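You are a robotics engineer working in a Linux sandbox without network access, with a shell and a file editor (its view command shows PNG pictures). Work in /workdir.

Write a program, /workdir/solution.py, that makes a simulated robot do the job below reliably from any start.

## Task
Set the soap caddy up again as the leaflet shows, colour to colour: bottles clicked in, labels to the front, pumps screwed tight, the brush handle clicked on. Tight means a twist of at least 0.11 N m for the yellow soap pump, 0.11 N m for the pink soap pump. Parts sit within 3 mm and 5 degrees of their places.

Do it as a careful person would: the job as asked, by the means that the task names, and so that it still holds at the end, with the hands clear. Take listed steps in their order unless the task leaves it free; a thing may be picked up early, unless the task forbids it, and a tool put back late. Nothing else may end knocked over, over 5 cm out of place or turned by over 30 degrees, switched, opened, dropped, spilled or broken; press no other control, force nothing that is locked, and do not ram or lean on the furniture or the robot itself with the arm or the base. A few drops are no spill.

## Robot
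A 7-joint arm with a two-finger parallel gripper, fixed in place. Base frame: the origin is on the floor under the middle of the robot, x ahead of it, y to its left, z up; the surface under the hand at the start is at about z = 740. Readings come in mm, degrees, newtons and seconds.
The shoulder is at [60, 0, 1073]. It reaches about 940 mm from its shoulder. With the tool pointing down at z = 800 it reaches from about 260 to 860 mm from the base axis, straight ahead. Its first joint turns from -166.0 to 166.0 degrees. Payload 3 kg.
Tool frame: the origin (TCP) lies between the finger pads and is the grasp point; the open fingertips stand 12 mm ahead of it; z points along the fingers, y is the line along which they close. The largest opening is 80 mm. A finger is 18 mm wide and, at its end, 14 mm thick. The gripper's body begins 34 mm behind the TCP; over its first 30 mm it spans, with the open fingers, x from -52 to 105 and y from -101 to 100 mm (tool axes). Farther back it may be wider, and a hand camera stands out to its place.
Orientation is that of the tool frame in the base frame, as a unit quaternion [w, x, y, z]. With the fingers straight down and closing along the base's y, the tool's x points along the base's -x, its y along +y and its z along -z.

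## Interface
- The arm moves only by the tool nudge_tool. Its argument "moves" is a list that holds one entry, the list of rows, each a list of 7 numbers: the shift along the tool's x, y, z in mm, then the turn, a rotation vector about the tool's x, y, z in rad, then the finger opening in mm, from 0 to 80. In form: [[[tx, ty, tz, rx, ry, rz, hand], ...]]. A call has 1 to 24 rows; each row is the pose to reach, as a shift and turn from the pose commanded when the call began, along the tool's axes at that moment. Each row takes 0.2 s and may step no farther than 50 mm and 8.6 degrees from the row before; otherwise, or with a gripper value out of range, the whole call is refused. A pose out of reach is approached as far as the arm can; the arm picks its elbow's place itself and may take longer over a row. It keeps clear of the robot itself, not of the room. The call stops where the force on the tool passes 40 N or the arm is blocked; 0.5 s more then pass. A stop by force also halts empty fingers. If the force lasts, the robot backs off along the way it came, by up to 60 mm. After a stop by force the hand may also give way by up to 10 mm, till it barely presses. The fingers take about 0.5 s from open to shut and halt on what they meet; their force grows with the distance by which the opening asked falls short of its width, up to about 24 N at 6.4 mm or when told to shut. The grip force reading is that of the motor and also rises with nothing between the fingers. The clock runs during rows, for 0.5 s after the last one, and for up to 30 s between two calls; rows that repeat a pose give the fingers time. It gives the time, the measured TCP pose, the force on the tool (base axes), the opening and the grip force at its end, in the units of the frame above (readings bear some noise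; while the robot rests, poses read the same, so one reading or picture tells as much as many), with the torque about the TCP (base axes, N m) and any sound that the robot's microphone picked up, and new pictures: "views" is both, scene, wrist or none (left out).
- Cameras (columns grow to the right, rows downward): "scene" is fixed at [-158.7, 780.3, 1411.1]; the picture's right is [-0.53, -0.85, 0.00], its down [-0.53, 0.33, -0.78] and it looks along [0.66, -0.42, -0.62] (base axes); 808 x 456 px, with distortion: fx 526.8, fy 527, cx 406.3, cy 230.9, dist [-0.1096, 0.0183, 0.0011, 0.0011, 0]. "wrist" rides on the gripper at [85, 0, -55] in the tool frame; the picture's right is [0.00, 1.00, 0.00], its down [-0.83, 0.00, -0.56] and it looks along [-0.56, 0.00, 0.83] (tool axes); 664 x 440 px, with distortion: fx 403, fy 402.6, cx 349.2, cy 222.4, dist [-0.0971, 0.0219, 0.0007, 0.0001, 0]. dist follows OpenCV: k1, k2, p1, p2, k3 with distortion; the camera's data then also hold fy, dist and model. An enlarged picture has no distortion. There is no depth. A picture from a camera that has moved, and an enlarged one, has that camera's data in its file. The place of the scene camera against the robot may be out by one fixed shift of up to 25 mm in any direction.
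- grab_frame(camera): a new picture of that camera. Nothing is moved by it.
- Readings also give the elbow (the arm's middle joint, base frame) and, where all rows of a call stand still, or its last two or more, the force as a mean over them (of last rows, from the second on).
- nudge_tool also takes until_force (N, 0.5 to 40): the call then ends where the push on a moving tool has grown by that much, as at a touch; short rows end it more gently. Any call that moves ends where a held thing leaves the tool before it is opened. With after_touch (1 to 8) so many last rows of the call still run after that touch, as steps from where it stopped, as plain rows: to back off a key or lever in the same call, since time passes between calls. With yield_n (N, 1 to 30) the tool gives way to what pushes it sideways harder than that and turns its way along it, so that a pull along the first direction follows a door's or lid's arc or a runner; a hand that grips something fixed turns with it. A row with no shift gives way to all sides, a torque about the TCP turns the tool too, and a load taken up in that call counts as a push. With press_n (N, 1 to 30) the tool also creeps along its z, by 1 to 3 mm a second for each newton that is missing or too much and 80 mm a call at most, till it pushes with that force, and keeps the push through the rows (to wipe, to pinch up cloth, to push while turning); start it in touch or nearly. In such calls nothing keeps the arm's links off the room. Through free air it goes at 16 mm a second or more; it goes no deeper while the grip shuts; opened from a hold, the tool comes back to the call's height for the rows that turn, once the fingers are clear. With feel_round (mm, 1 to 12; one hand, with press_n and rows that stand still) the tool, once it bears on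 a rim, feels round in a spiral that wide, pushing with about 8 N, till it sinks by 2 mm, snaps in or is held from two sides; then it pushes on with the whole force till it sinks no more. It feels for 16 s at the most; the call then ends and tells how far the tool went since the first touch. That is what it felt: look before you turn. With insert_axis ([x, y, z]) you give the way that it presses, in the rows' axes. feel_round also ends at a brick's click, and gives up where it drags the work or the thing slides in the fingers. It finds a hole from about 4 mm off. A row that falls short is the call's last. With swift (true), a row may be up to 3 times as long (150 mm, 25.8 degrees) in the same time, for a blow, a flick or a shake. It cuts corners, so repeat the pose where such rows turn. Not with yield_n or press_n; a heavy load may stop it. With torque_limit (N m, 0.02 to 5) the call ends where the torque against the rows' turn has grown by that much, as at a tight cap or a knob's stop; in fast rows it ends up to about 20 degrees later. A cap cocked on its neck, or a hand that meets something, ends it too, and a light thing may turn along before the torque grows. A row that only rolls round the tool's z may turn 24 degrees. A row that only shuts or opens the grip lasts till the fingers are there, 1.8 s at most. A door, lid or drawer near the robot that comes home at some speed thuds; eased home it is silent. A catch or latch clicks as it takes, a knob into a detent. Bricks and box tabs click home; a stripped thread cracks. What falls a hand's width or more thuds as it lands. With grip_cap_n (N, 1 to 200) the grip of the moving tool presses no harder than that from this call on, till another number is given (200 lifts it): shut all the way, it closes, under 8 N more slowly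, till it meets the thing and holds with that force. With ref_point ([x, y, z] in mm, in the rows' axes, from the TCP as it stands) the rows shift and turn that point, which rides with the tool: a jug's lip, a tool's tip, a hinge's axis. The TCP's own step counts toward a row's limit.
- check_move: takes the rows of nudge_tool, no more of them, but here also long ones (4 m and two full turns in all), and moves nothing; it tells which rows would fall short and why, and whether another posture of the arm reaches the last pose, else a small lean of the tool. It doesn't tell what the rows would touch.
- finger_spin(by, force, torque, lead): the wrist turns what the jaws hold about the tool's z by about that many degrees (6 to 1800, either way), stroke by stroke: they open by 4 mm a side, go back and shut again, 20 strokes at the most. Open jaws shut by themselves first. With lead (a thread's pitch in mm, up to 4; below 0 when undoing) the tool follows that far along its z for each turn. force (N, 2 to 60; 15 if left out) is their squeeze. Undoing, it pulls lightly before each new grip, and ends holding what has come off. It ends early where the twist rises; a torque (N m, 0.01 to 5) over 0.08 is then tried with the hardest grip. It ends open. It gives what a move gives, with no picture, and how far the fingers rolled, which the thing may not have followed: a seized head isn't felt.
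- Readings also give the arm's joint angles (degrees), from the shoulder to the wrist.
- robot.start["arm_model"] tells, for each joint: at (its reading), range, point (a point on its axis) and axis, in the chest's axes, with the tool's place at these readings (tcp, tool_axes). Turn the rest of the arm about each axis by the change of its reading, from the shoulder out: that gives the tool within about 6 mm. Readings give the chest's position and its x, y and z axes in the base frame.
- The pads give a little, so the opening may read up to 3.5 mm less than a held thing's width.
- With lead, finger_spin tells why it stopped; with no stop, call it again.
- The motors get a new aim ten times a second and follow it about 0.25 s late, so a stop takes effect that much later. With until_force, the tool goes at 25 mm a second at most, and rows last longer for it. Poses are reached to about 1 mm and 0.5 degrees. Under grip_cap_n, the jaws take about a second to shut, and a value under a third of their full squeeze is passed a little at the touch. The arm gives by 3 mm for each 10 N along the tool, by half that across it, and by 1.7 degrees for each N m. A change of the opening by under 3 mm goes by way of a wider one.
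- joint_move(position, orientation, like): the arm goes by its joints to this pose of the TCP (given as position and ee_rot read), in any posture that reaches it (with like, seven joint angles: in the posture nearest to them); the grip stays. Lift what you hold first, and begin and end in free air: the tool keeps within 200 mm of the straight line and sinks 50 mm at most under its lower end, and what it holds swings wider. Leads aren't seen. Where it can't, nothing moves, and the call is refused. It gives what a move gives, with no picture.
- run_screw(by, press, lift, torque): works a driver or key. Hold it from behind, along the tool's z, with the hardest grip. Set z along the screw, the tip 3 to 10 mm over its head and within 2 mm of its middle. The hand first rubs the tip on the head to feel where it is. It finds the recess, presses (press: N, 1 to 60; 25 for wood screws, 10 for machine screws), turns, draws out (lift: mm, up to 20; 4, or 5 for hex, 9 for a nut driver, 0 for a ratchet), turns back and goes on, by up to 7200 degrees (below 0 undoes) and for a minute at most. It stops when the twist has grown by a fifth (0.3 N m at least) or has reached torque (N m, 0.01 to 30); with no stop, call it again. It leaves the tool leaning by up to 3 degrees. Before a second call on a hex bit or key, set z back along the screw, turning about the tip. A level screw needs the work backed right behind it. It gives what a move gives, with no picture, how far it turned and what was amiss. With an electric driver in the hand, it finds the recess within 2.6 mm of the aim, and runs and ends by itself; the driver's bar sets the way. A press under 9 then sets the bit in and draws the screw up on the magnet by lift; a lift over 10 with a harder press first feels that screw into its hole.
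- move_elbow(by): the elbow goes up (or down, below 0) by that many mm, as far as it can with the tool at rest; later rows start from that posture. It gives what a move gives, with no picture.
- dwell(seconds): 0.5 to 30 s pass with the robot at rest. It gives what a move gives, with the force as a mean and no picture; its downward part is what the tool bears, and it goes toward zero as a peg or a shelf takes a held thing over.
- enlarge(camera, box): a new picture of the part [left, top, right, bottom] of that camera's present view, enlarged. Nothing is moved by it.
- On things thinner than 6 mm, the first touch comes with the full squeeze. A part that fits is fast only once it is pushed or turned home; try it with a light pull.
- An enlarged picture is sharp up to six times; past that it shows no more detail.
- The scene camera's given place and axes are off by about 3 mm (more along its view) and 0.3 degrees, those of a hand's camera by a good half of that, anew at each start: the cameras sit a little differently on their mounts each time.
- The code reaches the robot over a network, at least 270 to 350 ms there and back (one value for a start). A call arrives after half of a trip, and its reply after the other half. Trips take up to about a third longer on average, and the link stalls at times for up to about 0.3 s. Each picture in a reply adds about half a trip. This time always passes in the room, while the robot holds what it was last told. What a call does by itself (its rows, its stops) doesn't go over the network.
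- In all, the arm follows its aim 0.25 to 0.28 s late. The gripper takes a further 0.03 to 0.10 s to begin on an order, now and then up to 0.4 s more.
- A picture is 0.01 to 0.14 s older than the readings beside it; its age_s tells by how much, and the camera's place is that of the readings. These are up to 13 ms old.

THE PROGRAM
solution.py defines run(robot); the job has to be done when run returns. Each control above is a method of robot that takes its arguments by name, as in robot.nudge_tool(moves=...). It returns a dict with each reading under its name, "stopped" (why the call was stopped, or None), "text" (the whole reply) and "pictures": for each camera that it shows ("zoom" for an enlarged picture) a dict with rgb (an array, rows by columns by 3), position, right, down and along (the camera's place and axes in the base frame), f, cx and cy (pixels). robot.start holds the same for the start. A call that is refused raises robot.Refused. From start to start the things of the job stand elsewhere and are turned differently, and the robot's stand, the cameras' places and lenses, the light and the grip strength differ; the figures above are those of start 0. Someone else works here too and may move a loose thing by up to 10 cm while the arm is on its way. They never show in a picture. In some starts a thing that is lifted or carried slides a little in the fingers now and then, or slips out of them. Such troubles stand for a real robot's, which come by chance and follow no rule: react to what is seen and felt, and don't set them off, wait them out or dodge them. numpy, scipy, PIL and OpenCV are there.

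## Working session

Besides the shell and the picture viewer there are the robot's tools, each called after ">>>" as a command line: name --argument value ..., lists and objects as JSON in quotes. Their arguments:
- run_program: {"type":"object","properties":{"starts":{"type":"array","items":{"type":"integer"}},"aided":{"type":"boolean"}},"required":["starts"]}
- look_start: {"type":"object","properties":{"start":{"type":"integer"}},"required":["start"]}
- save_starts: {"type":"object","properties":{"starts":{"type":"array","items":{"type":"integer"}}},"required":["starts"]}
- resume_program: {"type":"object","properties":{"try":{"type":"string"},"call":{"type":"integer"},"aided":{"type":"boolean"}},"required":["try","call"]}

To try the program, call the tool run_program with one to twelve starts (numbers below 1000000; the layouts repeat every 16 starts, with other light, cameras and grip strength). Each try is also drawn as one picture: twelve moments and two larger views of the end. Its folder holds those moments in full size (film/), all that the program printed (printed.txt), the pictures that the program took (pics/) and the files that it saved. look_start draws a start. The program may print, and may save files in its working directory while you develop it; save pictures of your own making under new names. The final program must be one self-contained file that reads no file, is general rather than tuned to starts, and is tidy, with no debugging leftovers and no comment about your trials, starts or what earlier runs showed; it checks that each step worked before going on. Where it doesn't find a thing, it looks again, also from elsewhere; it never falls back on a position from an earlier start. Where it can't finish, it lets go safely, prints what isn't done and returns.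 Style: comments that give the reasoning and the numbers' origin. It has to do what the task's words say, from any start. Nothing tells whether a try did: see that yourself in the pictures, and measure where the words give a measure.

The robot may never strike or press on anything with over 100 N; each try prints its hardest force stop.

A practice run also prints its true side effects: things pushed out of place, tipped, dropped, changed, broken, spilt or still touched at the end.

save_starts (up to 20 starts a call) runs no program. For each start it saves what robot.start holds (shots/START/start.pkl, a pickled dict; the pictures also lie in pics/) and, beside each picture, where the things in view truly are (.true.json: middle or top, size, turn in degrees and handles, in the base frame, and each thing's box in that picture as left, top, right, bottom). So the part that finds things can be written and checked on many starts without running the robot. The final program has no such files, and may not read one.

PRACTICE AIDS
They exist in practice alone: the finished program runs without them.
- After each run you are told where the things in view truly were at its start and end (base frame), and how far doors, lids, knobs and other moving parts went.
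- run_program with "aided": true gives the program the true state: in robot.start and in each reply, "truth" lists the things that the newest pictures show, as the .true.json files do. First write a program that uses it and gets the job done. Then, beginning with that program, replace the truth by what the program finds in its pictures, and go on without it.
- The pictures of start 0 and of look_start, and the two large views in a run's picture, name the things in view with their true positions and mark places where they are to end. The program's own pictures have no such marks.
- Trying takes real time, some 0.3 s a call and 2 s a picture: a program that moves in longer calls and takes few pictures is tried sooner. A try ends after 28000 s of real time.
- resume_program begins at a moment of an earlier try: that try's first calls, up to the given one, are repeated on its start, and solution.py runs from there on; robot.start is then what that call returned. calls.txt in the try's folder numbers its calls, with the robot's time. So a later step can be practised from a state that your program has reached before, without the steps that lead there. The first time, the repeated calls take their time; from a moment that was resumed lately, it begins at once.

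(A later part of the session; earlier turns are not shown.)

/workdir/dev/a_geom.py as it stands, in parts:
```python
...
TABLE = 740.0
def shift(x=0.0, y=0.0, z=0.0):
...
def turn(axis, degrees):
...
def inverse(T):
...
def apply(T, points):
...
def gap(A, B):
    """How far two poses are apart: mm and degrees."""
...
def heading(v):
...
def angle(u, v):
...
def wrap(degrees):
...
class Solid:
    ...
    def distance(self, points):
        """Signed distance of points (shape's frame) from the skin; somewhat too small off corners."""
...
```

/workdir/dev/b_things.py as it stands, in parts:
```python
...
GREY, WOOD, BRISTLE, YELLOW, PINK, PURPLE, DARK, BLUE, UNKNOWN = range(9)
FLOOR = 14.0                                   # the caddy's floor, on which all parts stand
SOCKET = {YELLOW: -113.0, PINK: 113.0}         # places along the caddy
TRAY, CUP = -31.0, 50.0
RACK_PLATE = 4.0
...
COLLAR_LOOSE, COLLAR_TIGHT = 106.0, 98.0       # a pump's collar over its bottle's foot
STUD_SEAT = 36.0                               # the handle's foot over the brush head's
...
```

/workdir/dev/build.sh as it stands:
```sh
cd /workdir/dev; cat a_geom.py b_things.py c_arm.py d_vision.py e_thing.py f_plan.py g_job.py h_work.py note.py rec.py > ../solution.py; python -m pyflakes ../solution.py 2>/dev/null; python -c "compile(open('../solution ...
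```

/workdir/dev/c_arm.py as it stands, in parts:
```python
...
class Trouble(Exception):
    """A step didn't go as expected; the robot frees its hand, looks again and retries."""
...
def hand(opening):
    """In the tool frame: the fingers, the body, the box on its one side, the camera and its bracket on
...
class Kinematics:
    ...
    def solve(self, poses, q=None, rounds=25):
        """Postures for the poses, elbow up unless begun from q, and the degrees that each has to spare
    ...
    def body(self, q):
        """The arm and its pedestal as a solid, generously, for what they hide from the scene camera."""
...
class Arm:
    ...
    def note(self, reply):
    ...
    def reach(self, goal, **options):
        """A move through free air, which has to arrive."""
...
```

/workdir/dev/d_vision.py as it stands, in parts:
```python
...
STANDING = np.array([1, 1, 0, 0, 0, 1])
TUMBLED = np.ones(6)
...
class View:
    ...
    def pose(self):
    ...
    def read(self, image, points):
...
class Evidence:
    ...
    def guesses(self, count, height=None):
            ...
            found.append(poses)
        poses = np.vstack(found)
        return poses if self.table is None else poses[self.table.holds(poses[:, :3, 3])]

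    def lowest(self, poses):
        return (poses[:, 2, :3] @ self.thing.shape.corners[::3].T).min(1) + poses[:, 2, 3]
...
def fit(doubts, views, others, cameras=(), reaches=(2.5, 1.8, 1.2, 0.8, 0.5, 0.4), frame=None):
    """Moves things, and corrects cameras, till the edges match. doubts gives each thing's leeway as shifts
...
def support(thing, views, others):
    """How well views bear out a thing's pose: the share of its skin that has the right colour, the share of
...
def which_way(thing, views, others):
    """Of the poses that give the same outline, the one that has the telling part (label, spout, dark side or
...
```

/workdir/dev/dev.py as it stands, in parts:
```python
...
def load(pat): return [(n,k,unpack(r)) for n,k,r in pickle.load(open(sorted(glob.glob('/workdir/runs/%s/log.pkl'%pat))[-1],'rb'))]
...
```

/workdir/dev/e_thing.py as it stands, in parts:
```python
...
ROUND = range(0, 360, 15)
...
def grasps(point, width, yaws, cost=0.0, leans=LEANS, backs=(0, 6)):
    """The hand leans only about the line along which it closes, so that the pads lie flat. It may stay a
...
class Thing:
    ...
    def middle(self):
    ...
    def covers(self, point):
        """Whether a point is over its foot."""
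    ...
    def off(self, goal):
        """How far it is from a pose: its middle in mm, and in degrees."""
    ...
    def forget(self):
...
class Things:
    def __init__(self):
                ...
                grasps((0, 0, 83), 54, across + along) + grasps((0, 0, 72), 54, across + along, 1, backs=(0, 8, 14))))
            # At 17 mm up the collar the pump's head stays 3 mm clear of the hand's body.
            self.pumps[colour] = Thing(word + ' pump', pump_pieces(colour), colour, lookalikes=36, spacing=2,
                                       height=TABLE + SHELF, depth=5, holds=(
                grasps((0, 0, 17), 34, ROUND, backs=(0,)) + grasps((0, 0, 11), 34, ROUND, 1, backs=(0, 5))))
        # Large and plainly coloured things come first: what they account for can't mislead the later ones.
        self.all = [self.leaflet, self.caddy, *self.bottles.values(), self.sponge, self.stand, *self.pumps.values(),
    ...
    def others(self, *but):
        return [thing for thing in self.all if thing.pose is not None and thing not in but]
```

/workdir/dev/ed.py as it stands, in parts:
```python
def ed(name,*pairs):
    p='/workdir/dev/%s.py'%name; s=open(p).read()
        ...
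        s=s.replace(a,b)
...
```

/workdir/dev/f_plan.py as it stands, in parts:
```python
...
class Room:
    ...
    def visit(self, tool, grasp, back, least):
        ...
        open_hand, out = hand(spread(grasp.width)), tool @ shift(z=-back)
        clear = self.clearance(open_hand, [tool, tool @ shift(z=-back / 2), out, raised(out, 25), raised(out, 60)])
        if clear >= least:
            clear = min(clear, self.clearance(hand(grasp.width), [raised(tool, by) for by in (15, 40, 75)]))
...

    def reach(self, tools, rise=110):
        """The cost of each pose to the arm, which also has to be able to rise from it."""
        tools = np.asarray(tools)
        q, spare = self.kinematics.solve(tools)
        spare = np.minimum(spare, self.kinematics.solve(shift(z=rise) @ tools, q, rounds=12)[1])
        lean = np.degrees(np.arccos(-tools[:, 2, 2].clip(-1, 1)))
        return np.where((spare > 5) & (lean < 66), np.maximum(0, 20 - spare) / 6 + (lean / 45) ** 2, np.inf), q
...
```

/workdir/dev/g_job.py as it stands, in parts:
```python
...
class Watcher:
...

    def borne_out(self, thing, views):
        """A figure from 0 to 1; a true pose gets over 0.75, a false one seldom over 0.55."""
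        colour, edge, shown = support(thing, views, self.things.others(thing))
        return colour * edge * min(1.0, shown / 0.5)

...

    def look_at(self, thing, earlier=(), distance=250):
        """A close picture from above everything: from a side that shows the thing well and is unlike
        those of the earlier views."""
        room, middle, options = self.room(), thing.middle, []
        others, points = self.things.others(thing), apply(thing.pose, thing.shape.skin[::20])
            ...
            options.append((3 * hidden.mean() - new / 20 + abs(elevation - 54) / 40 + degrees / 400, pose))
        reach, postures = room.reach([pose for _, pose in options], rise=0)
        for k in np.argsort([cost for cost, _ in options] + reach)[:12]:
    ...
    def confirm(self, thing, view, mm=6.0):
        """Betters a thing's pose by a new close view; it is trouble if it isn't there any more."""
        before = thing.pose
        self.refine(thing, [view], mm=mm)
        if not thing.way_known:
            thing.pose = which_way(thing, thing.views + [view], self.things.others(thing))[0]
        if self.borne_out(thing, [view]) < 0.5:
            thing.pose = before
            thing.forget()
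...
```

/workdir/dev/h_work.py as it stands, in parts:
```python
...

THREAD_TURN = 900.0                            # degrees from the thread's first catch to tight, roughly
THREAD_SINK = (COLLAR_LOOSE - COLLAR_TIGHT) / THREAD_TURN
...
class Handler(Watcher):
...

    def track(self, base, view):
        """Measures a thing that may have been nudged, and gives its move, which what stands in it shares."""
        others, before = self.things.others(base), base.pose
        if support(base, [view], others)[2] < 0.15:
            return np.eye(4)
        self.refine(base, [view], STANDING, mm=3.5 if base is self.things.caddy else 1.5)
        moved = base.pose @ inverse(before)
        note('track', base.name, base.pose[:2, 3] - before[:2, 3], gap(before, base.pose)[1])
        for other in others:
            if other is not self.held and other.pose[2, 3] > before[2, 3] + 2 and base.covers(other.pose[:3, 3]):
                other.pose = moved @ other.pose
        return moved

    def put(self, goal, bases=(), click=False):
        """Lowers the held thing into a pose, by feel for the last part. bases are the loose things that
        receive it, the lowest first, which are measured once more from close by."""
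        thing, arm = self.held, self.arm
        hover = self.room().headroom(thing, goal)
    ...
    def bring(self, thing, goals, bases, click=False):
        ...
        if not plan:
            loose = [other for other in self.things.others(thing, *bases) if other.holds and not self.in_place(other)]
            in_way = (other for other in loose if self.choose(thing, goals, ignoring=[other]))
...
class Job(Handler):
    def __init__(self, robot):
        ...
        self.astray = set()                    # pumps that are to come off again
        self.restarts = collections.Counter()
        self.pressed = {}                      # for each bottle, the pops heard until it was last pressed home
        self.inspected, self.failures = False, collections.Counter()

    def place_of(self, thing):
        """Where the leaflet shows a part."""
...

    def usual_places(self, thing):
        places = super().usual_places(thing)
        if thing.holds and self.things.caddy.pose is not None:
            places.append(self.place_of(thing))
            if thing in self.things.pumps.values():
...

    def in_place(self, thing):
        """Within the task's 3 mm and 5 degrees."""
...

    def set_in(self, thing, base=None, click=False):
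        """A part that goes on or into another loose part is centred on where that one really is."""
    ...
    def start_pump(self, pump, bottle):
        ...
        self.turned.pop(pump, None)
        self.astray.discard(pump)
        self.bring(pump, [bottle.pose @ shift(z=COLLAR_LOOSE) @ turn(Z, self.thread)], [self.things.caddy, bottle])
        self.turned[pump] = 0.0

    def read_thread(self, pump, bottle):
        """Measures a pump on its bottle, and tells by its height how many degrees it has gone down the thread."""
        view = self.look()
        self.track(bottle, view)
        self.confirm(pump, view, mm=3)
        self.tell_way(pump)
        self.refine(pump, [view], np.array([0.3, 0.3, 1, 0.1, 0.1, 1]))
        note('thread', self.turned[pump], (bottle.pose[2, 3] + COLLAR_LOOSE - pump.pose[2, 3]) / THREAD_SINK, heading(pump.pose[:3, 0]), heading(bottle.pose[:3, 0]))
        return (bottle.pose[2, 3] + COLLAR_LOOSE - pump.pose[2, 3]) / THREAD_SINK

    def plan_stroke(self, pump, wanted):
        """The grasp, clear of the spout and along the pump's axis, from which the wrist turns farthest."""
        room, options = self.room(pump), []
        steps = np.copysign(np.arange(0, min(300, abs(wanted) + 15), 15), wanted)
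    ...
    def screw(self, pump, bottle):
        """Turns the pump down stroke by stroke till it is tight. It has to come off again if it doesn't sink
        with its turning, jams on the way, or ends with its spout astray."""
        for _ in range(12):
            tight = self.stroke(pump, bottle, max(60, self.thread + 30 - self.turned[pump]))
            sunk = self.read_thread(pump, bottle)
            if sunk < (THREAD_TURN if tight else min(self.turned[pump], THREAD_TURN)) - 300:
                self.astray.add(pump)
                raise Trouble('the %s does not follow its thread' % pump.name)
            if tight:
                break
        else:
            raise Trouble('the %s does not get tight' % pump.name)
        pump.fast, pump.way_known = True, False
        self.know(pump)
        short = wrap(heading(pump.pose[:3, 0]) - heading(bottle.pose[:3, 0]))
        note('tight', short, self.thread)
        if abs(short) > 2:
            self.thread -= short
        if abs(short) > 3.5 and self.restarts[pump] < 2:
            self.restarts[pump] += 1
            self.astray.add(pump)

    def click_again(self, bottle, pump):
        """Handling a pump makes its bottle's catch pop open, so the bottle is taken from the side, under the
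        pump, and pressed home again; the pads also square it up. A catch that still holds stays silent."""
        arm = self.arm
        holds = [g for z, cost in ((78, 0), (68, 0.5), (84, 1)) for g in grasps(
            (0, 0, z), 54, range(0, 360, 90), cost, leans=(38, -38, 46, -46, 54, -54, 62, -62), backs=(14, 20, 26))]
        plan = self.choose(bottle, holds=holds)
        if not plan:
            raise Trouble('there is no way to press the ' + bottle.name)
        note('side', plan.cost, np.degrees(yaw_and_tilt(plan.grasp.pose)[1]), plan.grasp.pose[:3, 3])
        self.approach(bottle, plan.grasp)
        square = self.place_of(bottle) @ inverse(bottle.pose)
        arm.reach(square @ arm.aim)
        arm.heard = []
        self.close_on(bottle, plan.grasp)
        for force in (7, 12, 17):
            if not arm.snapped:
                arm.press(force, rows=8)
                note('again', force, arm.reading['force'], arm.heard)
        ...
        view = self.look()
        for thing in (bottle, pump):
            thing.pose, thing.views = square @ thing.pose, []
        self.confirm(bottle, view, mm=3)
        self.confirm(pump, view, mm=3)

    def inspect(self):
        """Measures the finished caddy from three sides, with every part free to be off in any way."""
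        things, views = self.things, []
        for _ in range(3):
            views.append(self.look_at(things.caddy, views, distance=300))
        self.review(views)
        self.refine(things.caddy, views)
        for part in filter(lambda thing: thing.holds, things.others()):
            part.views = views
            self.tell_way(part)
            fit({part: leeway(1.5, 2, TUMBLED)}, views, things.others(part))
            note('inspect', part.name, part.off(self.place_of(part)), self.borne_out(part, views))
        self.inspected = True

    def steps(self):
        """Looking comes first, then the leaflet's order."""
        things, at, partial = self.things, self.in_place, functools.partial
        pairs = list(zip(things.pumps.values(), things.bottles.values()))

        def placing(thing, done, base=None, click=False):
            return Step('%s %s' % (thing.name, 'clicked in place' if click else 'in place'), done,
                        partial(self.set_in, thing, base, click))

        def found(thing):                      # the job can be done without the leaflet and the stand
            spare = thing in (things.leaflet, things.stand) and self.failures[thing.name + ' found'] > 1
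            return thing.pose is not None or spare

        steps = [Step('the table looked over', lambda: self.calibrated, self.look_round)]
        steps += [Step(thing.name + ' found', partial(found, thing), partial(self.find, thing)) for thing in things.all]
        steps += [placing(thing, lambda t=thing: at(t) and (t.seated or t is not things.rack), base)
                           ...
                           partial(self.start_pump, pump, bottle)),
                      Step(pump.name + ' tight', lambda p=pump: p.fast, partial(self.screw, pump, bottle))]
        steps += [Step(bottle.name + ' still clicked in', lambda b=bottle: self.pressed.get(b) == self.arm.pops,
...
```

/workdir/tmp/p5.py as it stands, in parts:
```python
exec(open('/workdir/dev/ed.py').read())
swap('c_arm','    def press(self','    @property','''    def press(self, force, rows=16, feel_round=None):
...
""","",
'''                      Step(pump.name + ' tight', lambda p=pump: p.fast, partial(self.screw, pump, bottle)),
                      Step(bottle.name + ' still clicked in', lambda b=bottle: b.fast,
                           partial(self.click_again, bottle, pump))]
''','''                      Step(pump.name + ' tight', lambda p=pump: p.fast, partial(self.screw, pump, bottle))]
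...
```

```bash
cd /workdir; cat tmp/t10.py; cat tmp/drift.py; cat runs/031_start11/notes.txt | head -120
```

```text
exec(open('/workdir/dev/dev.py').read()); boot(globals())
def setup(s):
    start=pickle.load(open('/workdir/shots/%d/start.pkl'%s,'rb')); J=Job(Stub(start)); tr={}
    for c in ('scene','wrist'):
        for t in json.load(open('/workdir/shots/%d/pics/000_%s.true.json'%(s,c)))['things']: tr[NAMES.get(t['name'],t['name'])]=t
    if s<8: tr.update(truths(load('024_start%d'%(96+s))))
    for th in J.things.all[1:]:
        if th.name in tr and tr[th.name]['tilt']<10:
            q=tr[th.name]; R=turn(Z,q['yaw']); m=np.array([0,-10,-11]) if 'pump' in th.name else th.shape.middle
            th.pose=shift(*(q['centre']-apply(R,m)))@R
            if 'pump' not in th.name: th.pose[2,3]=th.height
        else: print('  missing',th.name)
    J.table=TableTop([J.first_view])
    if not J.search(J.things.leaflet,[J.first_view]): print('  no leaflet')
    return J
if __name__=='__main__':
  for s in map(int,sys.argv[1:]):
    print('layout',s); J=setup(s); T=J.things; out=[]
    def go(th,goals,holds=None):
        if th.pose is None: return
        t=time.time(); p=J.choose(th,goals,holds)
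        if not p: out.append('%s NONE(%.0fs)'%(th.name,time.time()-t))
        else:
            out.append('%s %.1f/%.0f°%s'%(th.name[:8],p.cost,np.degrees(np.linalg.norm(yaw_and_tilt(p.grasp.pose)[1])),'(%.0fs)'%(time.time()-t) if time.time()-t>2 else ''))
            if goals is not None:
                J.held=th; room=J.room(); a=raised(th.pose,room.headroom(th,th.pose))@p.grasp.pose; b=raised(p.goal,room.headroom(th,p.goal))@p.grasp.pose
                q=J.kinematics.solve([a])[0][0]; r=next(room.routes(a,q,b,[(hand(p.grasp.width),np.eye(4)),(th.shape,inverse(p.grasp.pose))],TABLE+15),None); J.held=None
                if r is None: out.append('NOROUTE')
        if goals is not None: th.pose=p.goal if p else goals[0]
    for th in (T.rack,T.sponge,T.head,*T.bottles.values()): go(th,J.place_of(th)@th.same)
    for pump,b in zip(T.pumps.values(),T.bottles.values()):
        go(pump,[raised(J.place_of(pump),8)@turn(Z,180)])
        if pump.pose is None: pump.pose=raised(J.place_of(pump),8)@turn(Z,180)
        left=900; bys=[]
        while left>0:
            try: _,g,by=J.plan_stroke(pump)
            except Trouble: bys.append(0); break
            by=min(by,left); left-=by; bys.append(by); pump.pose=raised(pump.pose,-by*THREAD_SINK)@turn(Z,-by)
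        out.append(str(bys)); pump.pose=J.place_of(pump)
        holds = [g for z, cost in ((78, 0), (68, 0.5), (84, 1)) for g in grasps((0, 0, z), 54, range(0, 360, 90), cost, leans=(38, -38, 46, -46, 54, -54, 62, -62), backs=(14, 20, 26))]
        go(b,None,holds)
    go(T.handle,J.place_of(T.handle)@T.handle.same)
    print('  ','; '.join(out))
exec(open('/workdir/dev/dev.py').read()); boot(globals())
run=sys.argv[1]; J,_=at(run,30); log,states,_=_CACHE[run]
for name in sys.argv[2:]:
    th=J.by[name]; last=None; out=[]
    for i in sorted(states):
        if i<38: continue
        p=states[i]['things'][name][0]; tr=truths([log[i-1]])
        if p is None or states[i]['held']==name or name not in tr: continue
        m=apply(p,[0,-10,-11] if 'pump' in name else th.shape.middle); e=np.r_[m-tr[name]['centre'],wrap(heading(p[:3,0])-tr[name]['yaw'])*(len(th.same)==1)]
        if last is None or np.abs(e-last).max()>1.5: out.append('%d:%s'%(i,','.join('%.0f'%x for x in e))); last=e
    _print(name,' '.join(out))
[42] done the table looked over True
[42] way rack inf
[42] plan rack 0.02 tilt [0.0, 0.0] [0.0, 0.0, 41.0]
[54] in hand rack 0.76 [1.28, 0.8, 1.5, -0.29, -1.97, 0.01]
[59] in hand rack 0.89 [0.51, -0.1, 0.46, 0.03, -0.56, 0.04]
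[59] track caddy [-0.1, -0.25] 0.06
[62] seat rack high -1.60 [0.1, -1.03] [0.3, -0.3, 3.8] []
[62] seat rack high -1.60 [0.1, -1.03] [0.3, -0.3, 3.8] []
[65] done rack in place True
[65] way sponge 2.25
[65] plan sponge 2.50 tilt [0.0, 0.0] [0.0, -0.0, 57.0]
[76] in hand sponge 0.74 [-0.99, 1.11, 1.93, -0.4, -0.33, 0.07]
[81] in hand sponge 0.94 [0.2, 0.97, 2.03, -0.07, 0.47, 0.04]
[81] track caddy [0.07, 0.14] 0.04
[81] track rack [0.15, 0.19] 0.22
[84] seat sponge high -1.60 [1.83, 0.52] [-0.6, -0.5, 2.8] []
[84] seat sponge high -1.60 [1.83, 0.52] [-0.6, -0.5, 2.8] []
[87] done sponge in place True
[87] way brush head inf
[87] plan brush head 2.53 tilt [0.0, 0.0] [-0.0, -0.0, 36.0]
[100] in hand brush head 0.79 [-0.25, -0.38, -0.02, 0.08, -1.36, -0.0]
[105] in hand brush head 0.77 [0.96, 0.14, 0.05, 0.0, -0.01, -0.0]
[105] track caddy [0.18, -0.04] 0.02
[108] seat brush head high 0.58 [0.7, 0.43] [0.4, 0.3, 4.1] []
[108] seat brush head high 0.58 [0.7, 0.43] [0.4, 0.3, 4.1] []
[111] done brush head in place True
[111] way yellow bottle 0.26
[111] plan yellow bottle 3.00 tilt [0.0, 20.0] [0.0, 0.0, 83.0]
[123] in hand yellow bottle 0.88 [-1.1, 0.02, 1.63, 0.04, -0.5, 0.0]
[130] in hand yellow bottle 0.89 [0.98, 0.22, -0.48, -0.13, 0.73, -0.02]
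[133] seat yellow bottle high -1.12 [-0.79, 0.16] [-0.4, 0.5, 4.2] ['snap']
[136] done yellow bottle clicked in place True
[136] way pink bottle 0.78
[136] plan pink bottle 0.27 tilt [0.0, 0.0] [0.0, 0.0, 83.0]
[148] in hand pink bottle 0.86 [-0.46, -0.42, 2.47, 0.26, -0.54, -0.01]
[154] in hand pink bottle 0.91 [-1.58, 0.2, -0.1, 0.02, 0.15, 0.01]
[154] track caddy [0.16, -0.17] 0.07
[157] seat pink bottle high -2.58 [0.95, -0.78] [1.7, 1.1, 3.1] ['snap']
[160] done pink bottle clicked in place True
[160] way yellow pump 1.58
[160] plan yellow pump 2.31 tilt [0.0, 0.0] [0.0, 0.0, 17.0]
[171] in hand yellow pump 0.91 [-0.14, -0.67, 0.26, 0.28, -0.23, -0.01]
[176] in hand yellow pump 0.82 [0.04, 0.95, 3.4, -0.33, -0.56, 0.02]
[176] track caddy [-0.51, -0.18] 0.19
[176] track yellow bottle [0.19, -0.07] 1.23
[179] seat yellow pump high -0.44 [-0.22, -0.45] [0.7, 0.5, 3.3] ['pop']
[179] seat yellow pump high -0.44 [-0.22, -0.45] [0.7, 0.5, 3.3] ['pop']
[182] done yellow pump on its bottle True
[189] stroke 285.00 284.93 False [1.4, 0.7, -0.3] [0.08, -0.13, 0.02] ['pop']
[192] track yellow bottle [0.51, -1.08] 1.50
[192] way yellow pump 0.06
[192] thread 284.93 125.12 -141.67 -37.77
[198] stroke 210.00 494.92 False [-0.4, -0.2, 0.4] [-0.01, -0.04, -0.02] ['pop']
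[201] track yellow bottle [0.06, -0.11] 0.57
[201] way yellow pump 0.46
[201] thread 494.92 306.18 53.79 -38.34
[206] PRINT yellow pump tight: the fingers touched the yellow pump
[209] done yellow pump tight False
[219] done yellow pump found True
[219] way yellow pump 1.59
[226] stroke 180.00 675.18 False [-1.5, 0.2, 2.5] [-0.01, 0.09, 0.0] ['pop']
[229] track yellow bottle [0.35, 0.51] 0.08
[229] way yellow pump 0.10
[229] thread 675.18 531.57 -169.80 -38.42
[236] stroke 180.00 855.18 False [-1.2, 0.6, 1.0] [0.06, 0.04, 0.0] ['pop']
[239] track yellow bottle [-0.52, 0.01] 0.03
[239] way yellow pump 0.12
[239] thread 855.18 630.67 6.19 -38.45
[247] stroke 74.82 905.19 True [-0.3, 0.5, 0.6] [0.0, -0.03, -0.01] ['pop']
[250] tighten [-0.01, 0.17, 0.2]
[253] track yellow bottle [-0.09, 1.12] 0.97
[253] way yellow pump 0.15
[253] thread 905.19 761.72 -38.54 -37.48
[253] way yellow pump 0.15
[258] way yellow pump 1.01
[258] tight -0.88 900.00
[258] done yellow pump tight True
[258] way pink pump 1.77
[262] way pink pump 2.74
[262] plan pink pump 2.43 tilt [0.0, 0.0] [0.0, 0.0, 17.0]
[274] in hand pink pump 0.79 [0.51, 0.43, -0.89, -0.17, -0.41, 0.0]
[279] in hand pink pump 0.80 [1.4, -0.78, 3.11, 0.44, -0.16, -0.01]
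[279] track caddy [0.06, 0.1] 0.21
[279] track pink bottle [-0.09, 0.36] 0.28
[282] seat pink pump high 0.42 [-1.06, -0.13] [-1.0, 0.2, 3.1] ['pop']
[282] seat pink pump high 0.42 [-1.06, -0.13] [-1.0, 0.2, 3.1] ['pop']
[285] done pink pump on its bottle True
[293] stroke 285.00 284.96 False [1.7, 0.7, 2.1] [0.02, -0.2, -0.05] ['pop']
[296] track pink bottle [0.05, -1.42] 0.26
[296] way pink pump 0.91
[296] thread 284.96 209.66 -143.07 -37.39
[302] stroke 225.00 510.26 False [0.4, 0.5, 1.9] [-0.02, 0.01, 0.03] ['pop']
[305] track pink bottle [0.4, -0.09] 1.01
[305] way pink pump 0.94
[305] thread 510.26 413.48 -8.02 -38.40
[311] stroke 180.00 690.35 False [0.6, -0.1, 0.7] [-0.03, 0.0, 0.03] ['pop']
[314] track pink bottle [-0.12, 0.59] 0.59
[314] way pink pump 0.83
[314] thread 690.35 496.15 171.50 -37.81
[321] stroke 180.00 870.35 False [0.4, 0.0, -0.2] [-0.04, -0.01, 0.0] ['pop']
[324] track pink bottle [0.19, -0.37] 0.44
[324] way pink pump 0.70
[324] thread 870.35 715.76 -6.60 -38.25
[331] stroke 60.00 894.78 True [-1.1, 0.3, 1.7] [0.01, 0.02, 0.04] ['pop']
[334] tighten [0.0, 0.18, 0.16]
[337] track pink bottle [-0.23, 1.67] 0.21
[337] way pink pump 0.04
[337] thread 894.78 742.63 -30.41 -38.04
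[337] way pink pump 0.04
[342] way pink pump 0.25
[347] way pink pump 0.93
[347] tight 7.03 900.00
[347] done pink pump tight True
[355] stroke -180.00 714.53 False [1.1, -0.6, -2.9] [-0.07, -0.06, -0.04] ['pop']
[358] track pink bottle [-0.94, -1.11] 1.44
[358] way pink pump 0.72
[358] thread 714.53 577.94 147.90 -36.60
[365] stroke -180.00 534.89 False [0.9, 1.5, 0.7] [0.14, 0.01, -0.01] ['pop']
[368] track pink bottle [0.25, -0.76] 0.10
[368] way pink pump 0.66
```

```bash
cd /workdir; ls runs/031_start11 runs/031_start11/film | head -40; cat runs/031_start11/printed.txt | head; python - <<'E'
import json,glob
f=sorted(glob.glob('/workdir/runs/031_start11/pics/*'))
print(len(f),f[-4:])
E
du -sh runs; df -h /workdir | tail -1
```

```text
runs/031_start11:
calls.txt
film
film.png
log.pkl
notes.txt
pics
printed.txt
solution.py
states.pkl

runs/031_start11/film:
00_0s.png
01_71s.png
02_114s.png
03_169s.png
04_262s.png
05_349s.png
06_492s.png
07_631s.png
08_779s.png
09_941s.png
10_1099s.png
11_1273s.png
yellow pump tight: the fingers touched the yellow pump
The caddy is set up.
calls 559 cpu 138
214 ['/workdir/runs/031_start11/pics/605_wrist.json', '/workdir/runs/031_start11/pics/605_wrist.png', '/workdir/runs/031_start11/pics/608_wrist.json', '/workdir/runs/031_start11/pics/608_wrist.png']
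1.3G	runs
/dev/vda        252G  2.8G   79G   4% /
```

```bash
cd /workdir; cp -r dev dev_bak_032; cat > tmp/ed32.py <<'E'
exec(open('/workdir/dev/ed.py').read())
# ---- places move to Things
ed('e_thing','''        return [thing for thing in self.all if thing.pose is not None and thing not in but]
''','''        return [thing for thing in self.all if thing.pose is not None and thing not in but]

    def place_of(self, part):
        """Where the leaflet shows a part."""
        places = {self.rack: (TRAY, 0, 0), self.sponge: (TRAY, 0, RACK_PLATE), self.head: (CUP, 0, 0),
                  self.handle: (CUP, 0, STUD_SEAT)}
        for colour, x in SOCKET.items():
            places[self.bottles[colour]], places[self.pumps[colour]] = (x, 0, 0), (x, 0, COLLAR_TIGHT)
        return self.caddy.pose @ shift(z=FLOOR) @ shift(*places[part])

    def in_place(self, part):
        """Within the task's 3 mm and 5 degrees. The rims leave a part that was felt to go home less play than
        that, except for the sponge; so what pictures show beyond it, up to half as much again, is their error."""
        if part.pose is None or self.caddy.pose is None:
            return False
        mm, degrees = np.array(part.off(self.place_of(part))) / (1.5 if part.seated and part is not self.sponge else 1)
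        return mm < 3 and degrees < 5
''',
'''                grasps((0, 0, 17), 34, ROUND, backs=(0,)) + grasps((0, 0, 11), 34, ROUND, 1, backs=(0, 5))))''',
'''                grasps((0, 0, 17), 34, ROUND, backs=(0,)) + grasps((0, 0, 11), 34, ROUND, 1, backs=(0, 5))
                + grasps((0, 0, 41), 23, (0, 180, 90, 270), 5, backs=(0, 4))))''',
'''            # At 17 mm up the collar the pump's head stays 3 mm clear of the hand's body.
''','''            # At 17 mm up the collar the pump's head stays 3 mm clear of the hand's body. A pump that lies with
            # its spout up can only be taken by its head.
''')
swap('h_work','    def place_of(self, thing):','    def usual_places','')
swap('h_work','    def in_place(self, thing):','    def set_in','')
s=open('/workdir/dev/h_work.py').read()
s=s.replace('self.place_of(','self.things.place_of(').replace('self.in_place(','self.things.in_place(').replace('things, at, partial = self.things, self.in_place, functools.partial','things, at, partial = self.things, self.things.in_place, functools.partial')
open('/workdir/dev/h_work.py','w').write(s)

# ---- leaflet faces the robot
ed('d_vision','''        poses = np.vstack(found)
        return''','''        poses = np.vstack(found)
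        if self.thing.printed:                 # it stands to be read: with its front to the robot
            poses = poses[(poses[:, :2, 1] * poses[:, :2, 3]).sum(1) > 0]
        return''')

# ---- planner
ed('f_plan','''        clear = self.clearance(open_hand, [tool, tool @ shift(z=-back / 2), out, raised(out, 25), raised(out, 60)])
''','''        rise = np.arange(0, max(1, ABOVE_ALL - lowest(open_hand, out)), 30)
        clear = self.clearance(open_hand, [tool, tool @ shift(z=-back / 2)] + [raised(out, by) for by in rise])
''',
'''    def reach(self, tools, rise=110):
        """The cost of each pose to the arm, which also has to be able to rise from it."""
        tools = np.asarray(tools)
        q, spare = self.kinematics.solve(tools)
        spare = np.minimum(spare, self.kinematics.solve(shift(z=rise) @ tools, q, rounds=12)[1])
''','''    def reach(self, tools, back=45):
        """The cost of each pose to the arm, which also has to be able to draw back from it and to rise."""
        tools = np.asarray(tools)
        q, spare = self.kinematics.solve(tools)
        if back:
            for poses in (shift(z=80) @ tools, [above_all(tool) for tool in tools @ shift(z=-back)]):
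                spare = np.minimum(spare, self.kinematics.solve(poses, q, rounds=12)[1])
''')
ed('g_job','room.reach([pose for _, pose in options], rise=0)','room.reach([pose for _, pose in options], back=0)',
'''    def look_at(self, thing, earlier=(), distance=250):''','''    def look_at(self, thing, earlier=(), distance=250, above=0):''',
'''room, middle, options = self.room(), thing.middle, []''','''room, middle, options = self.room(), thing.middle + above * Z, []''',
'''        before = thing.pose
        self.refine(thing, [view], mm=mm)
''','''        before = thing.pose
        if support(thing, [view], self.things.others(thing))[2] < 0.3:
            return self.review([view])
        self.refine(thing, [view], mm=mm)
''',
'''        if self.borne_out(thing, [view]) < 0.5:
''','''        if self.borne_out(thing, [view], enough=0.3) < 0.5:
''',
'''    def borne_out(self, thing, views):''','''    def borne_out(self, thing, views, enough=0.5):''',
'''min(1.0, shown / 0.5)''','''min(1.0, shown / enough)''')

# ---- tracking is anchored to the caddy
swap('h_work','    def track(self, base, view):','    def put(self','''    def track(self, base, view):
        """Measures a thing that may have been nudged, and gives its move, which what stands in it shares.
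        A part in the caddy is never more than a millimetre or two from its place, however often it is nudged."""
        things, others, before = self.things, self.things.others(base), base.pose
        if support(base, [view], others)[2] < 0.15:
            return np.eye(4)
        if base is not things.caddy:
            base.pose = shift(*(things.place_of(base) - before)[:2, 3] / 2) @ before
        self.refine(base, [view], STANDING, mm=3.5 if base is things.caddy else 1.0)
        moved = base.pose @ inverse(before)
        note('track', base.name, base.pose[:2, 3] - before[:2, 3], gap(before, base.pose)[1])
        for other in others:
            if other is not self.held and other.pose[2, 3] > before[2, 3] + 2 and base.covers(other.pose[:3, 3]):
                other.pose = moved @ other.pose
        return moved

''')
ed('h_work','''THREAD_TURN = 900.0                            # degrees from the thread's first catch to tight, roughly''',
'''THREAD_TURN = 894.0                            # degrees from the thread's first catch to tight: 2.5 turns, nearly''',
'''        self.restarts = collections.Counter()
''','''        self.facing = set()                    # pumps that were seen to face the front once they were tight
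''',
'''        self.astray.discard(pump)
''','''        self.astray.discard(pump)
        self.facing.discard(pump)
''')
swap('h_work','    def read_thread(self','    def plan_stroke','''    def read_thread(self, pump, bottle):
        """Measures a pump on its bottle, and tells by its height how many degrees it has gone down the thread.
        Which way it faces is known better from the wrist's turning than from so close a view."""
        view, way = self.look(), pump.pose[:3, :3]
        for base in (self.things.caddy, bottle):
            self.track(base, view)
        self.confirm(pump, view, mm=3)
        self.refine(pump, [view], np.array([0.3, 0.3, 1, 0.1, 0.1, 0]))
        pump.pose[:3, :3] = way
        note('thread', self.turned[pump], (bottle.pose[2, 3] + COLLAR_LOOSE - pump.pose[2, 3]) / THREAD_SINK, heading(pump.pose[:3, 0]), heading(bottle.pose[:3, 0]))
        return (bottle.pose[2, 3] + COLLAR_LOOSE - pump.pose[2, 3]) / THREAD_SINK

''')
swap('h_work','''        """Turns the pump down stroke by stroke''','    def click_again','''        """Turns the pump down stroke by stroke till it is tight. It has to come off again if it doesn't sink
        with its turning, or jams on the way."""
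        for _ in range(12):
            tight = self.stroke(pump, bottle, max(60, self.thread + 30 - self.turned[pump]))
            sunk = self.read_thread(pump, bottle)
            if sunk < (THREAD_TURN if tight else min(self.turned[pump], THREAD_TURN)) - 350:
                self.astray.add(pump)
                raise Trouble('the %s does not follow its thread' % pump.name)
            if tight:
                pump.fast = True
                return
        raise Trouble('the %s does not get tight' % pump.name)

    @staticmethod
    def spout_off(pump, bottle):
        return wrap(heading(pump.pose[:3, 0]) - heading(bottle.pose[:3, 0]))

    def check_spout(self, pump, bottle):
        """Looks from two sides, and at need from two more, where the tight pump's spout has come to stand. If it
        is astray, the pump has to be started anew, that much farther round."""
        views = []
        for _ in range(2):
            for _ in range(2):
                views.append(self.look_at(pump, views))
            self.review(views)
            pump.views = views
            seen = which_way(pump, views, self.things.others(pump))
            if seen[1] > 0.5 and gap(seen[0], pump.pose)[1] > 12:
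                pump.pose = seen[0]
            self.refine(bottle, views, STANDING, mm=1.5)
            self.refine(pump, views, mm=4)
            short = self.spout_off(pump, bottle)
            note('tight', short, self.thread, seen[1])
            if abs(short) < 4.5:
                return self.facing.add(pump)
        self.thread -= short if abs(short) > 9 else short / 2
        self.astray.add(pump)
        raise Trouble('the spout is %.0f degrees off' % short)

''')
ed('h_work','''        pump, and pressed home again; the pads also square it up. A catch that still holds stays silent."""''',
'''        pump, and pressed home again. A catch that still holds stays silent. The pads also square the bottle up,
        and its play in the socket takes up a part of what the spout is off."""''',
'''        square = self.things.place_of(bottle) @ inverse(bottle.pose)
''','''        share = np.clip(self.spout_off(pump, bottle) / 3, -1.5, 1.5)
        square = self.things.place_of(bottle) @ turn(Z, -share) @ inverse(bottle.pose)
''',
'''        view = self.look()
        for thing in (bottle, pump):
            thing.pose, thing.views = square @ thing.pose, []
        self.confirm(bottle, view, mm=3)
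        self.confirm(pump, view, mm=3)
''','''        for thing in (bottle, pump):
            thing.pose, thing.views = square @ thing.pose, []
        self.review([self.look()])
''',
'''                      Step(pump.name + ' tight', lambda p=pump: p.fast, partial(self.screw, pump, bottle))]''',
'''                      Step(pump.name + ' tight', lambda p=pump: p.fast, partial(self.screw, pump, bottle)),
                      Step(pump.name + ' facing the front', lambda p=pump: p in self.facing,
                           partial(self.check_spout, pump, bottle))]''',
'''            return thing.pose is not None or spare
''','''            return spare or thing.pose is not None and (thing.way_known or not thing.spouted)
''',
'''partial(found, thing), partial(self.find, thing)) for thing in things.all]''','''partial(found, thing), partial(self.know, thing)) for thing in things.all]''')
swap('h_work','    def inspect(self):','    def steps(self','''    def inspect(self):
        """Measures the finished caddy from three sides, with every part free to be off in any way. A part that
        seems to be off is looked at closely before that is believed."""
        things, views = self.things, []
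        for _ in range(3):
            views.append(self.look_at(things.caddy, views, distance=400, above=45))
        self.review(views)
        self.refine(things.caddy, views)
        for part in filter(lambda thing: thing.holds, things.others()):
            start, part.views = shift(*(things.place_of(part) - part.pose)[:3, 3]) @ part.pose, list(views)
            for closer in (False, True, True):
                if closer:
                    part.views.append(self.look_at(part, part.views[3:]))
                part.pose = start
                fit({part: leeway(1.5, 2, TUMBLED)}, part.views, things.others(part))
                note('inspect', part.name, part.off(things.place_of(part)), self.borne_out(part, part.views))
                if things.in_place(part):
                    break
            if self.borne_out(part, part.views) < 0.45:
                part.forget()
                raise Trouble('the %s does not show in its place' % part.name)
        self.inspected = True

''')
E
python tmp/ed32.py && bash dev/build.sh; python - <<'E'
import pickle,numpy as np
print(np.round(pickle.load(open('/workdir/tmp/P7.pkl','rb')),2))
E
```

```text
[[ 8.0000e-02  1.5000e-01 -9.8000e-01  5.6507e+02]
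 [ 9.6000e-01 -2.7000e-01  4.0000e-02  1.3183e+02]
 [-2.6000e-01 -9.5000e-01 -1.7000e-01  7.5980e+02]
 [ 0.0000e+00  0.0000e+00  0.0000e+00  1.0000e+00]]
```

```bash
cd /workdir; export OMP_NUM_THREADS=1 OPENBLAS_NUM_THREADS=1; python - <<'E'
s=open('/workdir/tmp/t10.py').read()
s=s.replace('J.place_of','J.things.place_of').replace('_,g,by=J.plan_stroke(pump)','g,by=J.plan_stroke(pump,left)').replace('turn(Z,180)','turn(Z,174)')
s=s.replace("        else: print('  missing',th.name)","        elif s==7 and 'yellow pump' in th.name: th.pose=pickle.load(open('/workdir/tmp/P7.pkl','rb'))\n        else: print('  missing',th.name)")
s=s.replace("        go(pump,[raised","        if pump.pose is not None and not pump.upright and not J.choose(pump,[raised(J.things.place_of(pump),8)@turn(Z,174)]): out.append('ASIDE'); go(pump,J.resting_places(pump))\n        go(pump,[raised")
s=s.replace("out.append(str(bys))","out.append(str([int(b) for b in bys]))")
s=s.replace("    if not J.search(J.things.leaflet,[J.first_view]): print('  no leaflet')","    if not J.search(J.things.leaflet,[J.first_view]): print('  no leaflet')")
open('/workdir/tmp/t10.py','w').write(s)
E
(time python tmp/t10.py 7 0 1 2 3 4 5 6) > tmp/o1.txt 2>&1 & (python tmp/t10.py 8 9 10 11 12 13 14 15) > tmp/o2.txt 2>&1; wait; cat tmp/o1.txt tmp/o2.txt
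```

```text
layout 7
   rack 15.0/58°; sponge 4.1/10°; brush he 2.6/0°(8s); yellow b 0.0/0°; pink bot 0.2/0°; ASIDE; yellow pump NONE(0s); yellow p 1.7/0°; [285, 210, 180, 180, 45]; yellow b 4.2/46°; pink pum 1.8/0°; [285, 240, 180, 180, 15]; pink bot 4.3/38°; brush ha 0.0/0°
layout 0
  no leaflet
   rack 0.2/0°; sponge 2.5/0°; brush he 4.1/10°(11s); yellow b 0.4/0°; pink bot 0.4/0°; yellow p 1.6/0°; [210, 180, 180, 180, 150]; yellow b 4.2/46°; pink pum 1.6/0°; [210, 180, 180, 180, 150]; pink bot 4.2/46°; brush ha 0.0/0°
layout 1
   rack 2.6/10°; sponge 2.9/0°; brush he 2.6/0°(10s); yellow b 0.1/0°; pink bot 0.0/0°; yellow p 1.5/0°; [285, 195, 180, 180, 60]; yellow b 4.3/38°; pink pum 1.8/0°; [285, 210, 180, 180, 45]; pink bot 4.3/38°; brush ha 1.1/10°
layout 2
  no leaflet
   rack 0.9/0°; sponge 2.6/0°; brush he 2.5/0°(10s); yellow b 1.1/0°; pink bot 0.2/0°; yellow p 2.4/0°; [210, 180, 180, 180, 150]; yellow b 4.2/46°; pink pum 1.7/0°; [210, 180, 180, 180, 150]; pink bot 4.2/46°; brush ha 0.0/0°
layout 3
  no leaflet
   rack 6.2/45°; sponge 2.8/0°; brush he 4.1/0°(11s); yellow b 1.5/10°; pink bot 0.2/0°; yellow p 3.1/0°(2s); [195, 180, 180, 180, 165]; yellow b 4.2/46°; pink pum 1.7/0°; [195, 180, 180, 180, 165]; pink bot 4.2/46°; brush ha 0.0/0°
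layout 4
  no leaflet
   rack 0.1/0°; sponge 2.9/0°; brush he 2.5/0°(13s); yellow bottle NONE(1s); pink bot 1.0/10°; yellow p 1.6/0°; [240, 180, 180, 180, 120]; yellow b 6.0/38°; pink pum 1.6/0°; [255, 180, 180, 180, 105]; pink bot 4.2/46°; brush ha 0.0/0°
layout 5
  no leaflet
   rack 7.8/45°; sponge 2.9/0°; brush he 3.0/0°(6s); yellow b 0.1/0°; pink bot 1.8/20°; yellow p 1.5/0°; [195, 180, 180, 180, 165]; yellow b 4.2/46°; pink pum 3.5/0°; [180, 180, 180, 180, 180]; pink bot 5.1/46°; brush ha 0.3/0°
layout 6
  no leaflet
   rack 3.5/20°; sponge 6.9/20°; brush he 2.5/0°(13s); yellow b 0.6/0°; pink bot 0.2/0°; yellow p 1.7/0°; [240, 180, 180, 180, 120]; yellow b 4.2/46°; pink pum 1.7/0°; [240, 180, 180, 180, 120]; pink bot 4.2/46°; brush ha 0.0/0°

real	3m15.011s
user	3m11.602s
sys	0m1.722s
layout 8
  missing drying stand
   rack 0.0/0°; sponge 4.0/0°; brush he 2.6/0°(9s); yellow b 0.4/0°; pink bot 0.3/0°; yellow p 1.4/10°; [285, 195, 180, 180, 60]; yellow b 4.2/46°; pink pum 0.6/0°; [270, 240, 180, 180, 30]; pink bot 4.3/38°; brush ha 0.0/0°
layout 9
  missing drying stand
   rack 0.0/0°; sponge 2.7/0°; brush he 2.7/0°(6s); yellow b 0.2/0°; pink bot 0.3/0°; yellow p 1.2/10°; [285, 195, 180, 180, 60]; yellow b 5.1/46°; pink pum 2.7/20°; [285, 210, 180, 180, 45]; pink bot 5.1/46°; brush ha 3.2/32°
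layout 10
  missing drying stand
  no leaflet
   rack 0.0/0°; sponge 2.8/0°; brush he 2.5/0°(12s); yellow b 0.1/0°; pink bot 0.1/0°; yellow p 1.0/10°; [195, 180, 180, 180, 165]; yellow b 4.2/46°; pink pum 0.3/0°; [180, 180, 180, 180, 180]; pink bot 4.2/46°; brush ha 0.0/0°
layout 11
  no leaflet
   rack 0.0/0°; sponge 2.5/0°; brush he 2.5/0°(15s); yellow b 3.0/20°; pink bot 0.3/0°; yellow p 1.8/0°; [285, 195, 180, 180, 60]; yellow b 5.1/46°; pink pum 1.8/0°; [270, 240, 180, 180, 30]; pink bot 5.1/46°; brush ha 0.0/0°
layout 12
  missing drying stand
  no leaflet
   rack 0.8/10°; sponge 2.6/0°; brush he 2.5/0°(17s); yellow b 3.3/20°; pink bot 0.0/0°; yellow p 1.2/10°; [255, 180, 180, 180, 105]; yellow b 5.1/46°; pink pum 0.4/0°; [270, 180, 180, 180, 90]; pink bot 4.2/46°; brush ha 0.1/0°
layout 13
  missing drying stand
   rack 0.1/0°; sponge 3.3/0°; brush he 2.5/0°(12s); yellow b 0.1/0°; pink bot 0.3/0°; yellow p 1.0/10°; [210, 180, 180, 180, 150]; yellow b 4.2/46°; pink pum 0.4/0°; [210, 180, 180, 180, 150]; pink bot 4.2/46°; brush ha 0.0/0°
layout 14
  missing drying stand
  no leaflet
   rack 2.8/20°; sponge 2.5/0°; brush he 2.5/0°(14s); yellow b 0.3/0°; pink bot 0.3/0°; yellow p 1.4/10°; [285, 210, 180, 180, 45]; yellow b 4.3/38°; pink pum 0.6/0°; [285, 225, 180, 180, 30]; pink bot 5.1/46°; brush ha 0.0/0°
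layout 15
  missing drying stand
   rack 1.8/10°; sponge 2.6/0°; brush he 3.0/0°(15s); yellow b 0.4/0°; pink bot 0.1/0°; yellow p 1.2/10°; [270, 210, 180, 180, 60]; yellow b 4.2/46°; pink pum 1.2/10°; [270, 225, 180, 180, 45]; pink bot 4.3/38°; brush ha 1.7/20°
```

```bash
cd /workdir; export OMP_NUM_THREADS=1 OPENBLAS_NUM_THREADS=1; cat > tmp/t14.py <<'E'
exec(open('/workdir/tmp/t10.py').read().split("if __name__")[0])
J=setup(7); T=J.things; pump=T.pumps[YELLOW]
for t in T.others(): print(t.name,t.middle.round(),round(heading(t.pose[:3,0])))
T.rack.pose=T.place_of(T.rack)
room=J.room(pump)
holds=[g for g in pump.holds if (pump.pose@g.pose)[2,2]<-0.4]
r,q=room.reach([pump.pose@g.pose for g in holds])
for g,rr,qq in zip(holds,r,q):
    own=hand(g.width+4).distance(apply(inverse(g.pose),pump.shape.cloud)).min()
    if own<-2: continue
    tool=pump.pose@g.pose
    print(g.width,g.pose[:3,3].round(),'lean %.0f'%angle(-g.pose[:3,2],Z),'world %.0f'%angle(-tool[:3,2],Z),'reach %.1f own %.1f'%(rr,own),'low %.1f'%(lowest(hand(spread(g.width)),tool)-TABLE),room.visit(tool,g,way_out(pump,g),2.0),room.arm_clear([qq]))
E
python tmp/t14.py | head -70
```

```text
leaflet [798. 800. 872.] -29
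caddy [530. 301. 761.] -26
yellow bottle [286. 427. 796.] -6
pink bottle [401. 480. 796.] 79
sponge [846. 161. 768.] -171
drying stand [737.  29. 781.] -26
yellow pump [574. 134. 771.] 85
pink pump [733.  20. 811.] -26
brush handle [787.   5. 806.] -26
brush head [364. 602. 764.] 0
rack [501. 105. 763.] -28
34 [ 0.  0. 11.] lean 58 world 60 reach inf own 0.0 low -47.7 inf True
34 [-4. -2. 14.] lean 58 world 60 reach inf own 0.0 low -45.2 inf True
34 [ 0.  0. 11.] lean 58 world 60 reach 1.8 own 0.0 low -47.7 inf True
34 [-4. -2. 14.] lean 58 world 60 reach 1.8 own 0.0 low -45.2 inf True
23 [ 0.  0. 41.] lean 45 world 57 reach 1.9 own 2.1 low -14.4 inf True
23 [-0. -3. 44.] lean 45 world 57 reach 2.0 own 2.1 low -12.2 inf True
23 [ 0.  0. 41.] lean 58 world 44 reach 1.0 own 2.1 low -10.2 inf True
23 [-0. -3. 43.] lean 58 world 44 reach 1.0 own 2.1 low -7.3 inf True
23 [ 0.  0. 41.] lean 45 world 57 reach inf own 2.1 low -56.4 inf True
23 [-0. -3. 44.] lean 45 world 57 reach inf own 2.1 low -54.2 inf True
23 [ 0.  0. 41.] lean 58 world 44 reach inf own 2.1 low -32.7 inf True
23 [-0. -3. 43.] lean 58 world 44 reach inf own 2.1 low -29.9 inf True
```

```bash
cd /workdir; export OMP_NUM_THREADS=1 OPENBLAS_NUM_THREADS=1; python - <<'E'
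exec(open('/workdir/dev/ed.py').read())
ed('e_thing','grasps((0, 0, 41), 23, (0, 180, 90, 270), 5, backs=(0, 4))','grasps((0, 0, 41), 23, ROUND, 5, backs=(0, 4, 8))')
E
cat >> tmp/t14.py <<'E'
for name,goals in (('direct',[raised(T.place_of(pump),8)@turn(Z,174)]),('aside',J.resting_places(pump))):
    p=J.choose(pump,goals); print('PLAN',name,len(goals),p and (p.cost,p.grasp.width,p.goal[:3,3],angle(-(p.goal@p.grasp.pose)[:3,2],Z)))
E
python tmp/t14.py | grep -v " inf " | tail -20
```

```text
leaflet [798. 800. 872.] -29
caddy [530. 301. 761.] -26
yellow bottle [286. 427. 796.] -6
pink bottle [401. 480. 796.] 79
sponge [846. 161. 768.] -171
drying stand [737.  29. 781.] -26
yellow pump [574. 134. 771.] 85
pink pump [733.  20. 811.] -26
brush handle [787.   5. 806.] -26
brush head [364. 602. 764.] 0
rack [501. 105. 763.] -28
PLAN direct 1 None
PLAN aside 72 None
```

```bash
cd /workdir; export OMP_NUM_THREADS=1 OPENBLAS_NUM_THREADS=1; python tmp/t14.py | grep "^23" | awk '$NF=="True"' | grep -v "reach inf" | tail -30; cat runs/031_start7/printed.txt | head
```

```text
23 [-1. -5. 47.] lean 45 world 55 reach 3.0 own 2.1 low 0.1 inf True
23 [ 0.  0. 41.] lean 45 world 57 reach 1.9 own 2.1 low -14.4 inf True
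23 [-0. -3. 44.] lean 45 world 57 reach 2.0 own 2.1 low -12.2 inf True
23 [-0. -6. 47.] lean 45 world 57 reach 2.1 own 2.1 low -10.0 inf True
23 [ 0.  0. 41.] lean 58 world 44 reach 1.0 own 2.1 low -10.2 inf True
23 [-0. -3. 43.] lean 58 world 44 reach 1.0 own 2.1 low -7.3 inf True
23 [-0. -7. 45.] lean 58 world 44 reach 1.0 own 2.1 low -4.5 inf True
23 [ 0.  0. 41.] lean 45 world 61 reach 2.0 own 2.1 low -39.2 inf True
23 [ 1. -3. 44.] lean 45 world 61 reach 2.0 own 2.1 low -37.3 inf True
23 [ 1. -5. 47.] lean 45 world 61 reach 2.1 own 2.1 low -35.4 inf True
23 [ 0.  0. 41.] lean 58 world 51 reach 1.3 own 2.1 low -31.1 inf True
23 [ 1. -3. 43.] lean 58 world 51 reach 1.3 own 2.1 low -28.6 inf True
23 [ 2. -7. 45.] lean 58 world 51 reach 1.3 own 2.1 low -26.1 inf True
23 [ 0.  0. 41.] lean 58 world 60 reach 1.8 own -0.8 low -54.3 inf True
23 [ 2. -3. 43.] lean 58 world 60 reach 1.8 own -0.5 low -52.4 inf True
23 [ 3. -6. 45.] lean 58 world 60 reach 1.8 own -0.8 low -50.4 inf True
23 [ 0.  0. 41.] lean 58 world 60 reach 3.9 own -0.8 low -54.3 inf True
23 [ 2. -3. 43.] lean 58 world 60 reach 3.8 own -0.5 low -52.4 inf True
23 [ 3. -6. 45.] lean 58 world 60 reach 3.8 own -0.8 low -50.4 inf True
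rack in place: the fingers touched something on the way to the rack
rack in place: the fingers touched something on the way to the rack
yellow pump on its bottle: there is no way to take the yellow pump
yellow pump on its bottle: there is no way to take the yellow pump
yellow pump on its bottle: there is no way to take the yellow pump
yellow pump on its bottle: there is no way to take the yellow pump
yellow pump on its bottle: there is no way to take the yellow pump
yellow pump on its bottle: there is no way to take the yellow pump
yellow pump on its bottle: there is no way to take the yellow pump
Not done: yellow pump on its bottle, yellow pump tight, pink pump on its bottle, pink pump tight, yellow bottle still clicked in, pink bottle still clicked in, brush handle clicked in place, the result checked
```

```bash
cd /workdir; export OMP_NUM_THREADS=1 OPENBLAS_NUM_THREADS=1; python tmp/t14.py | grep "^23" | grep -v "reach inf" | awk '{for(i=1;i<=NF;i++) if($i=="low" && $(i+1)>-4) print}'
```

```text
23 [-1. -5. 47.] lean 45 world 55 reach 3.0 own 2.1 low 0.1 inf True
```

```bash
cd /workdir; export OMP_NUM_THREADS=1 OPENBLAS_NUM_THREADS=1; sed -i 's/if own<-2: continue/if lowest(hand(spread(g.width)),pump.pose@g.pose)-TABLE<-2: continue/' tmp/t14.py; python tmp/t14.py | grep "^[23]"
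```

```text
34 [ 0.  0. 17.] lean 45 world 55 reach inf own -6.6 low -0.4 inf True
34 [ 0.  0. 17.] lean 58 world 42 reach inf own -7.4 low 1.6 inf True
34 [ 0.  0. 11.] lean 45 world 55 reach inf own -10.9 low 0.6 inf True
34 [-1. -3. 15.] lean 45 world 55 reach inf own -5.9 low 3.5 2.0258972411892113 True
34 [ 0.  0. 11.] lean 58 world 42 reach inf own -10.5 low 2.6 2.4330194070216455 True
34 [-1. -4. 14.] lean 58 world 42 reach inf own -5.5 low 6.4 0.8817854846255518 True
23 [-1. -5. 47.] lean 45 world 55 reach 3.0 own 2.1 low 0.1 inf True
23 [-1. -3. 43.] lean 58 world 42 reach inf own 2.1 low 0.5 inf True
23 [-2. -7. 45.] lean 58 world 42 reach inf own 2.1 low 3.5 1.9974780553139642 True
```

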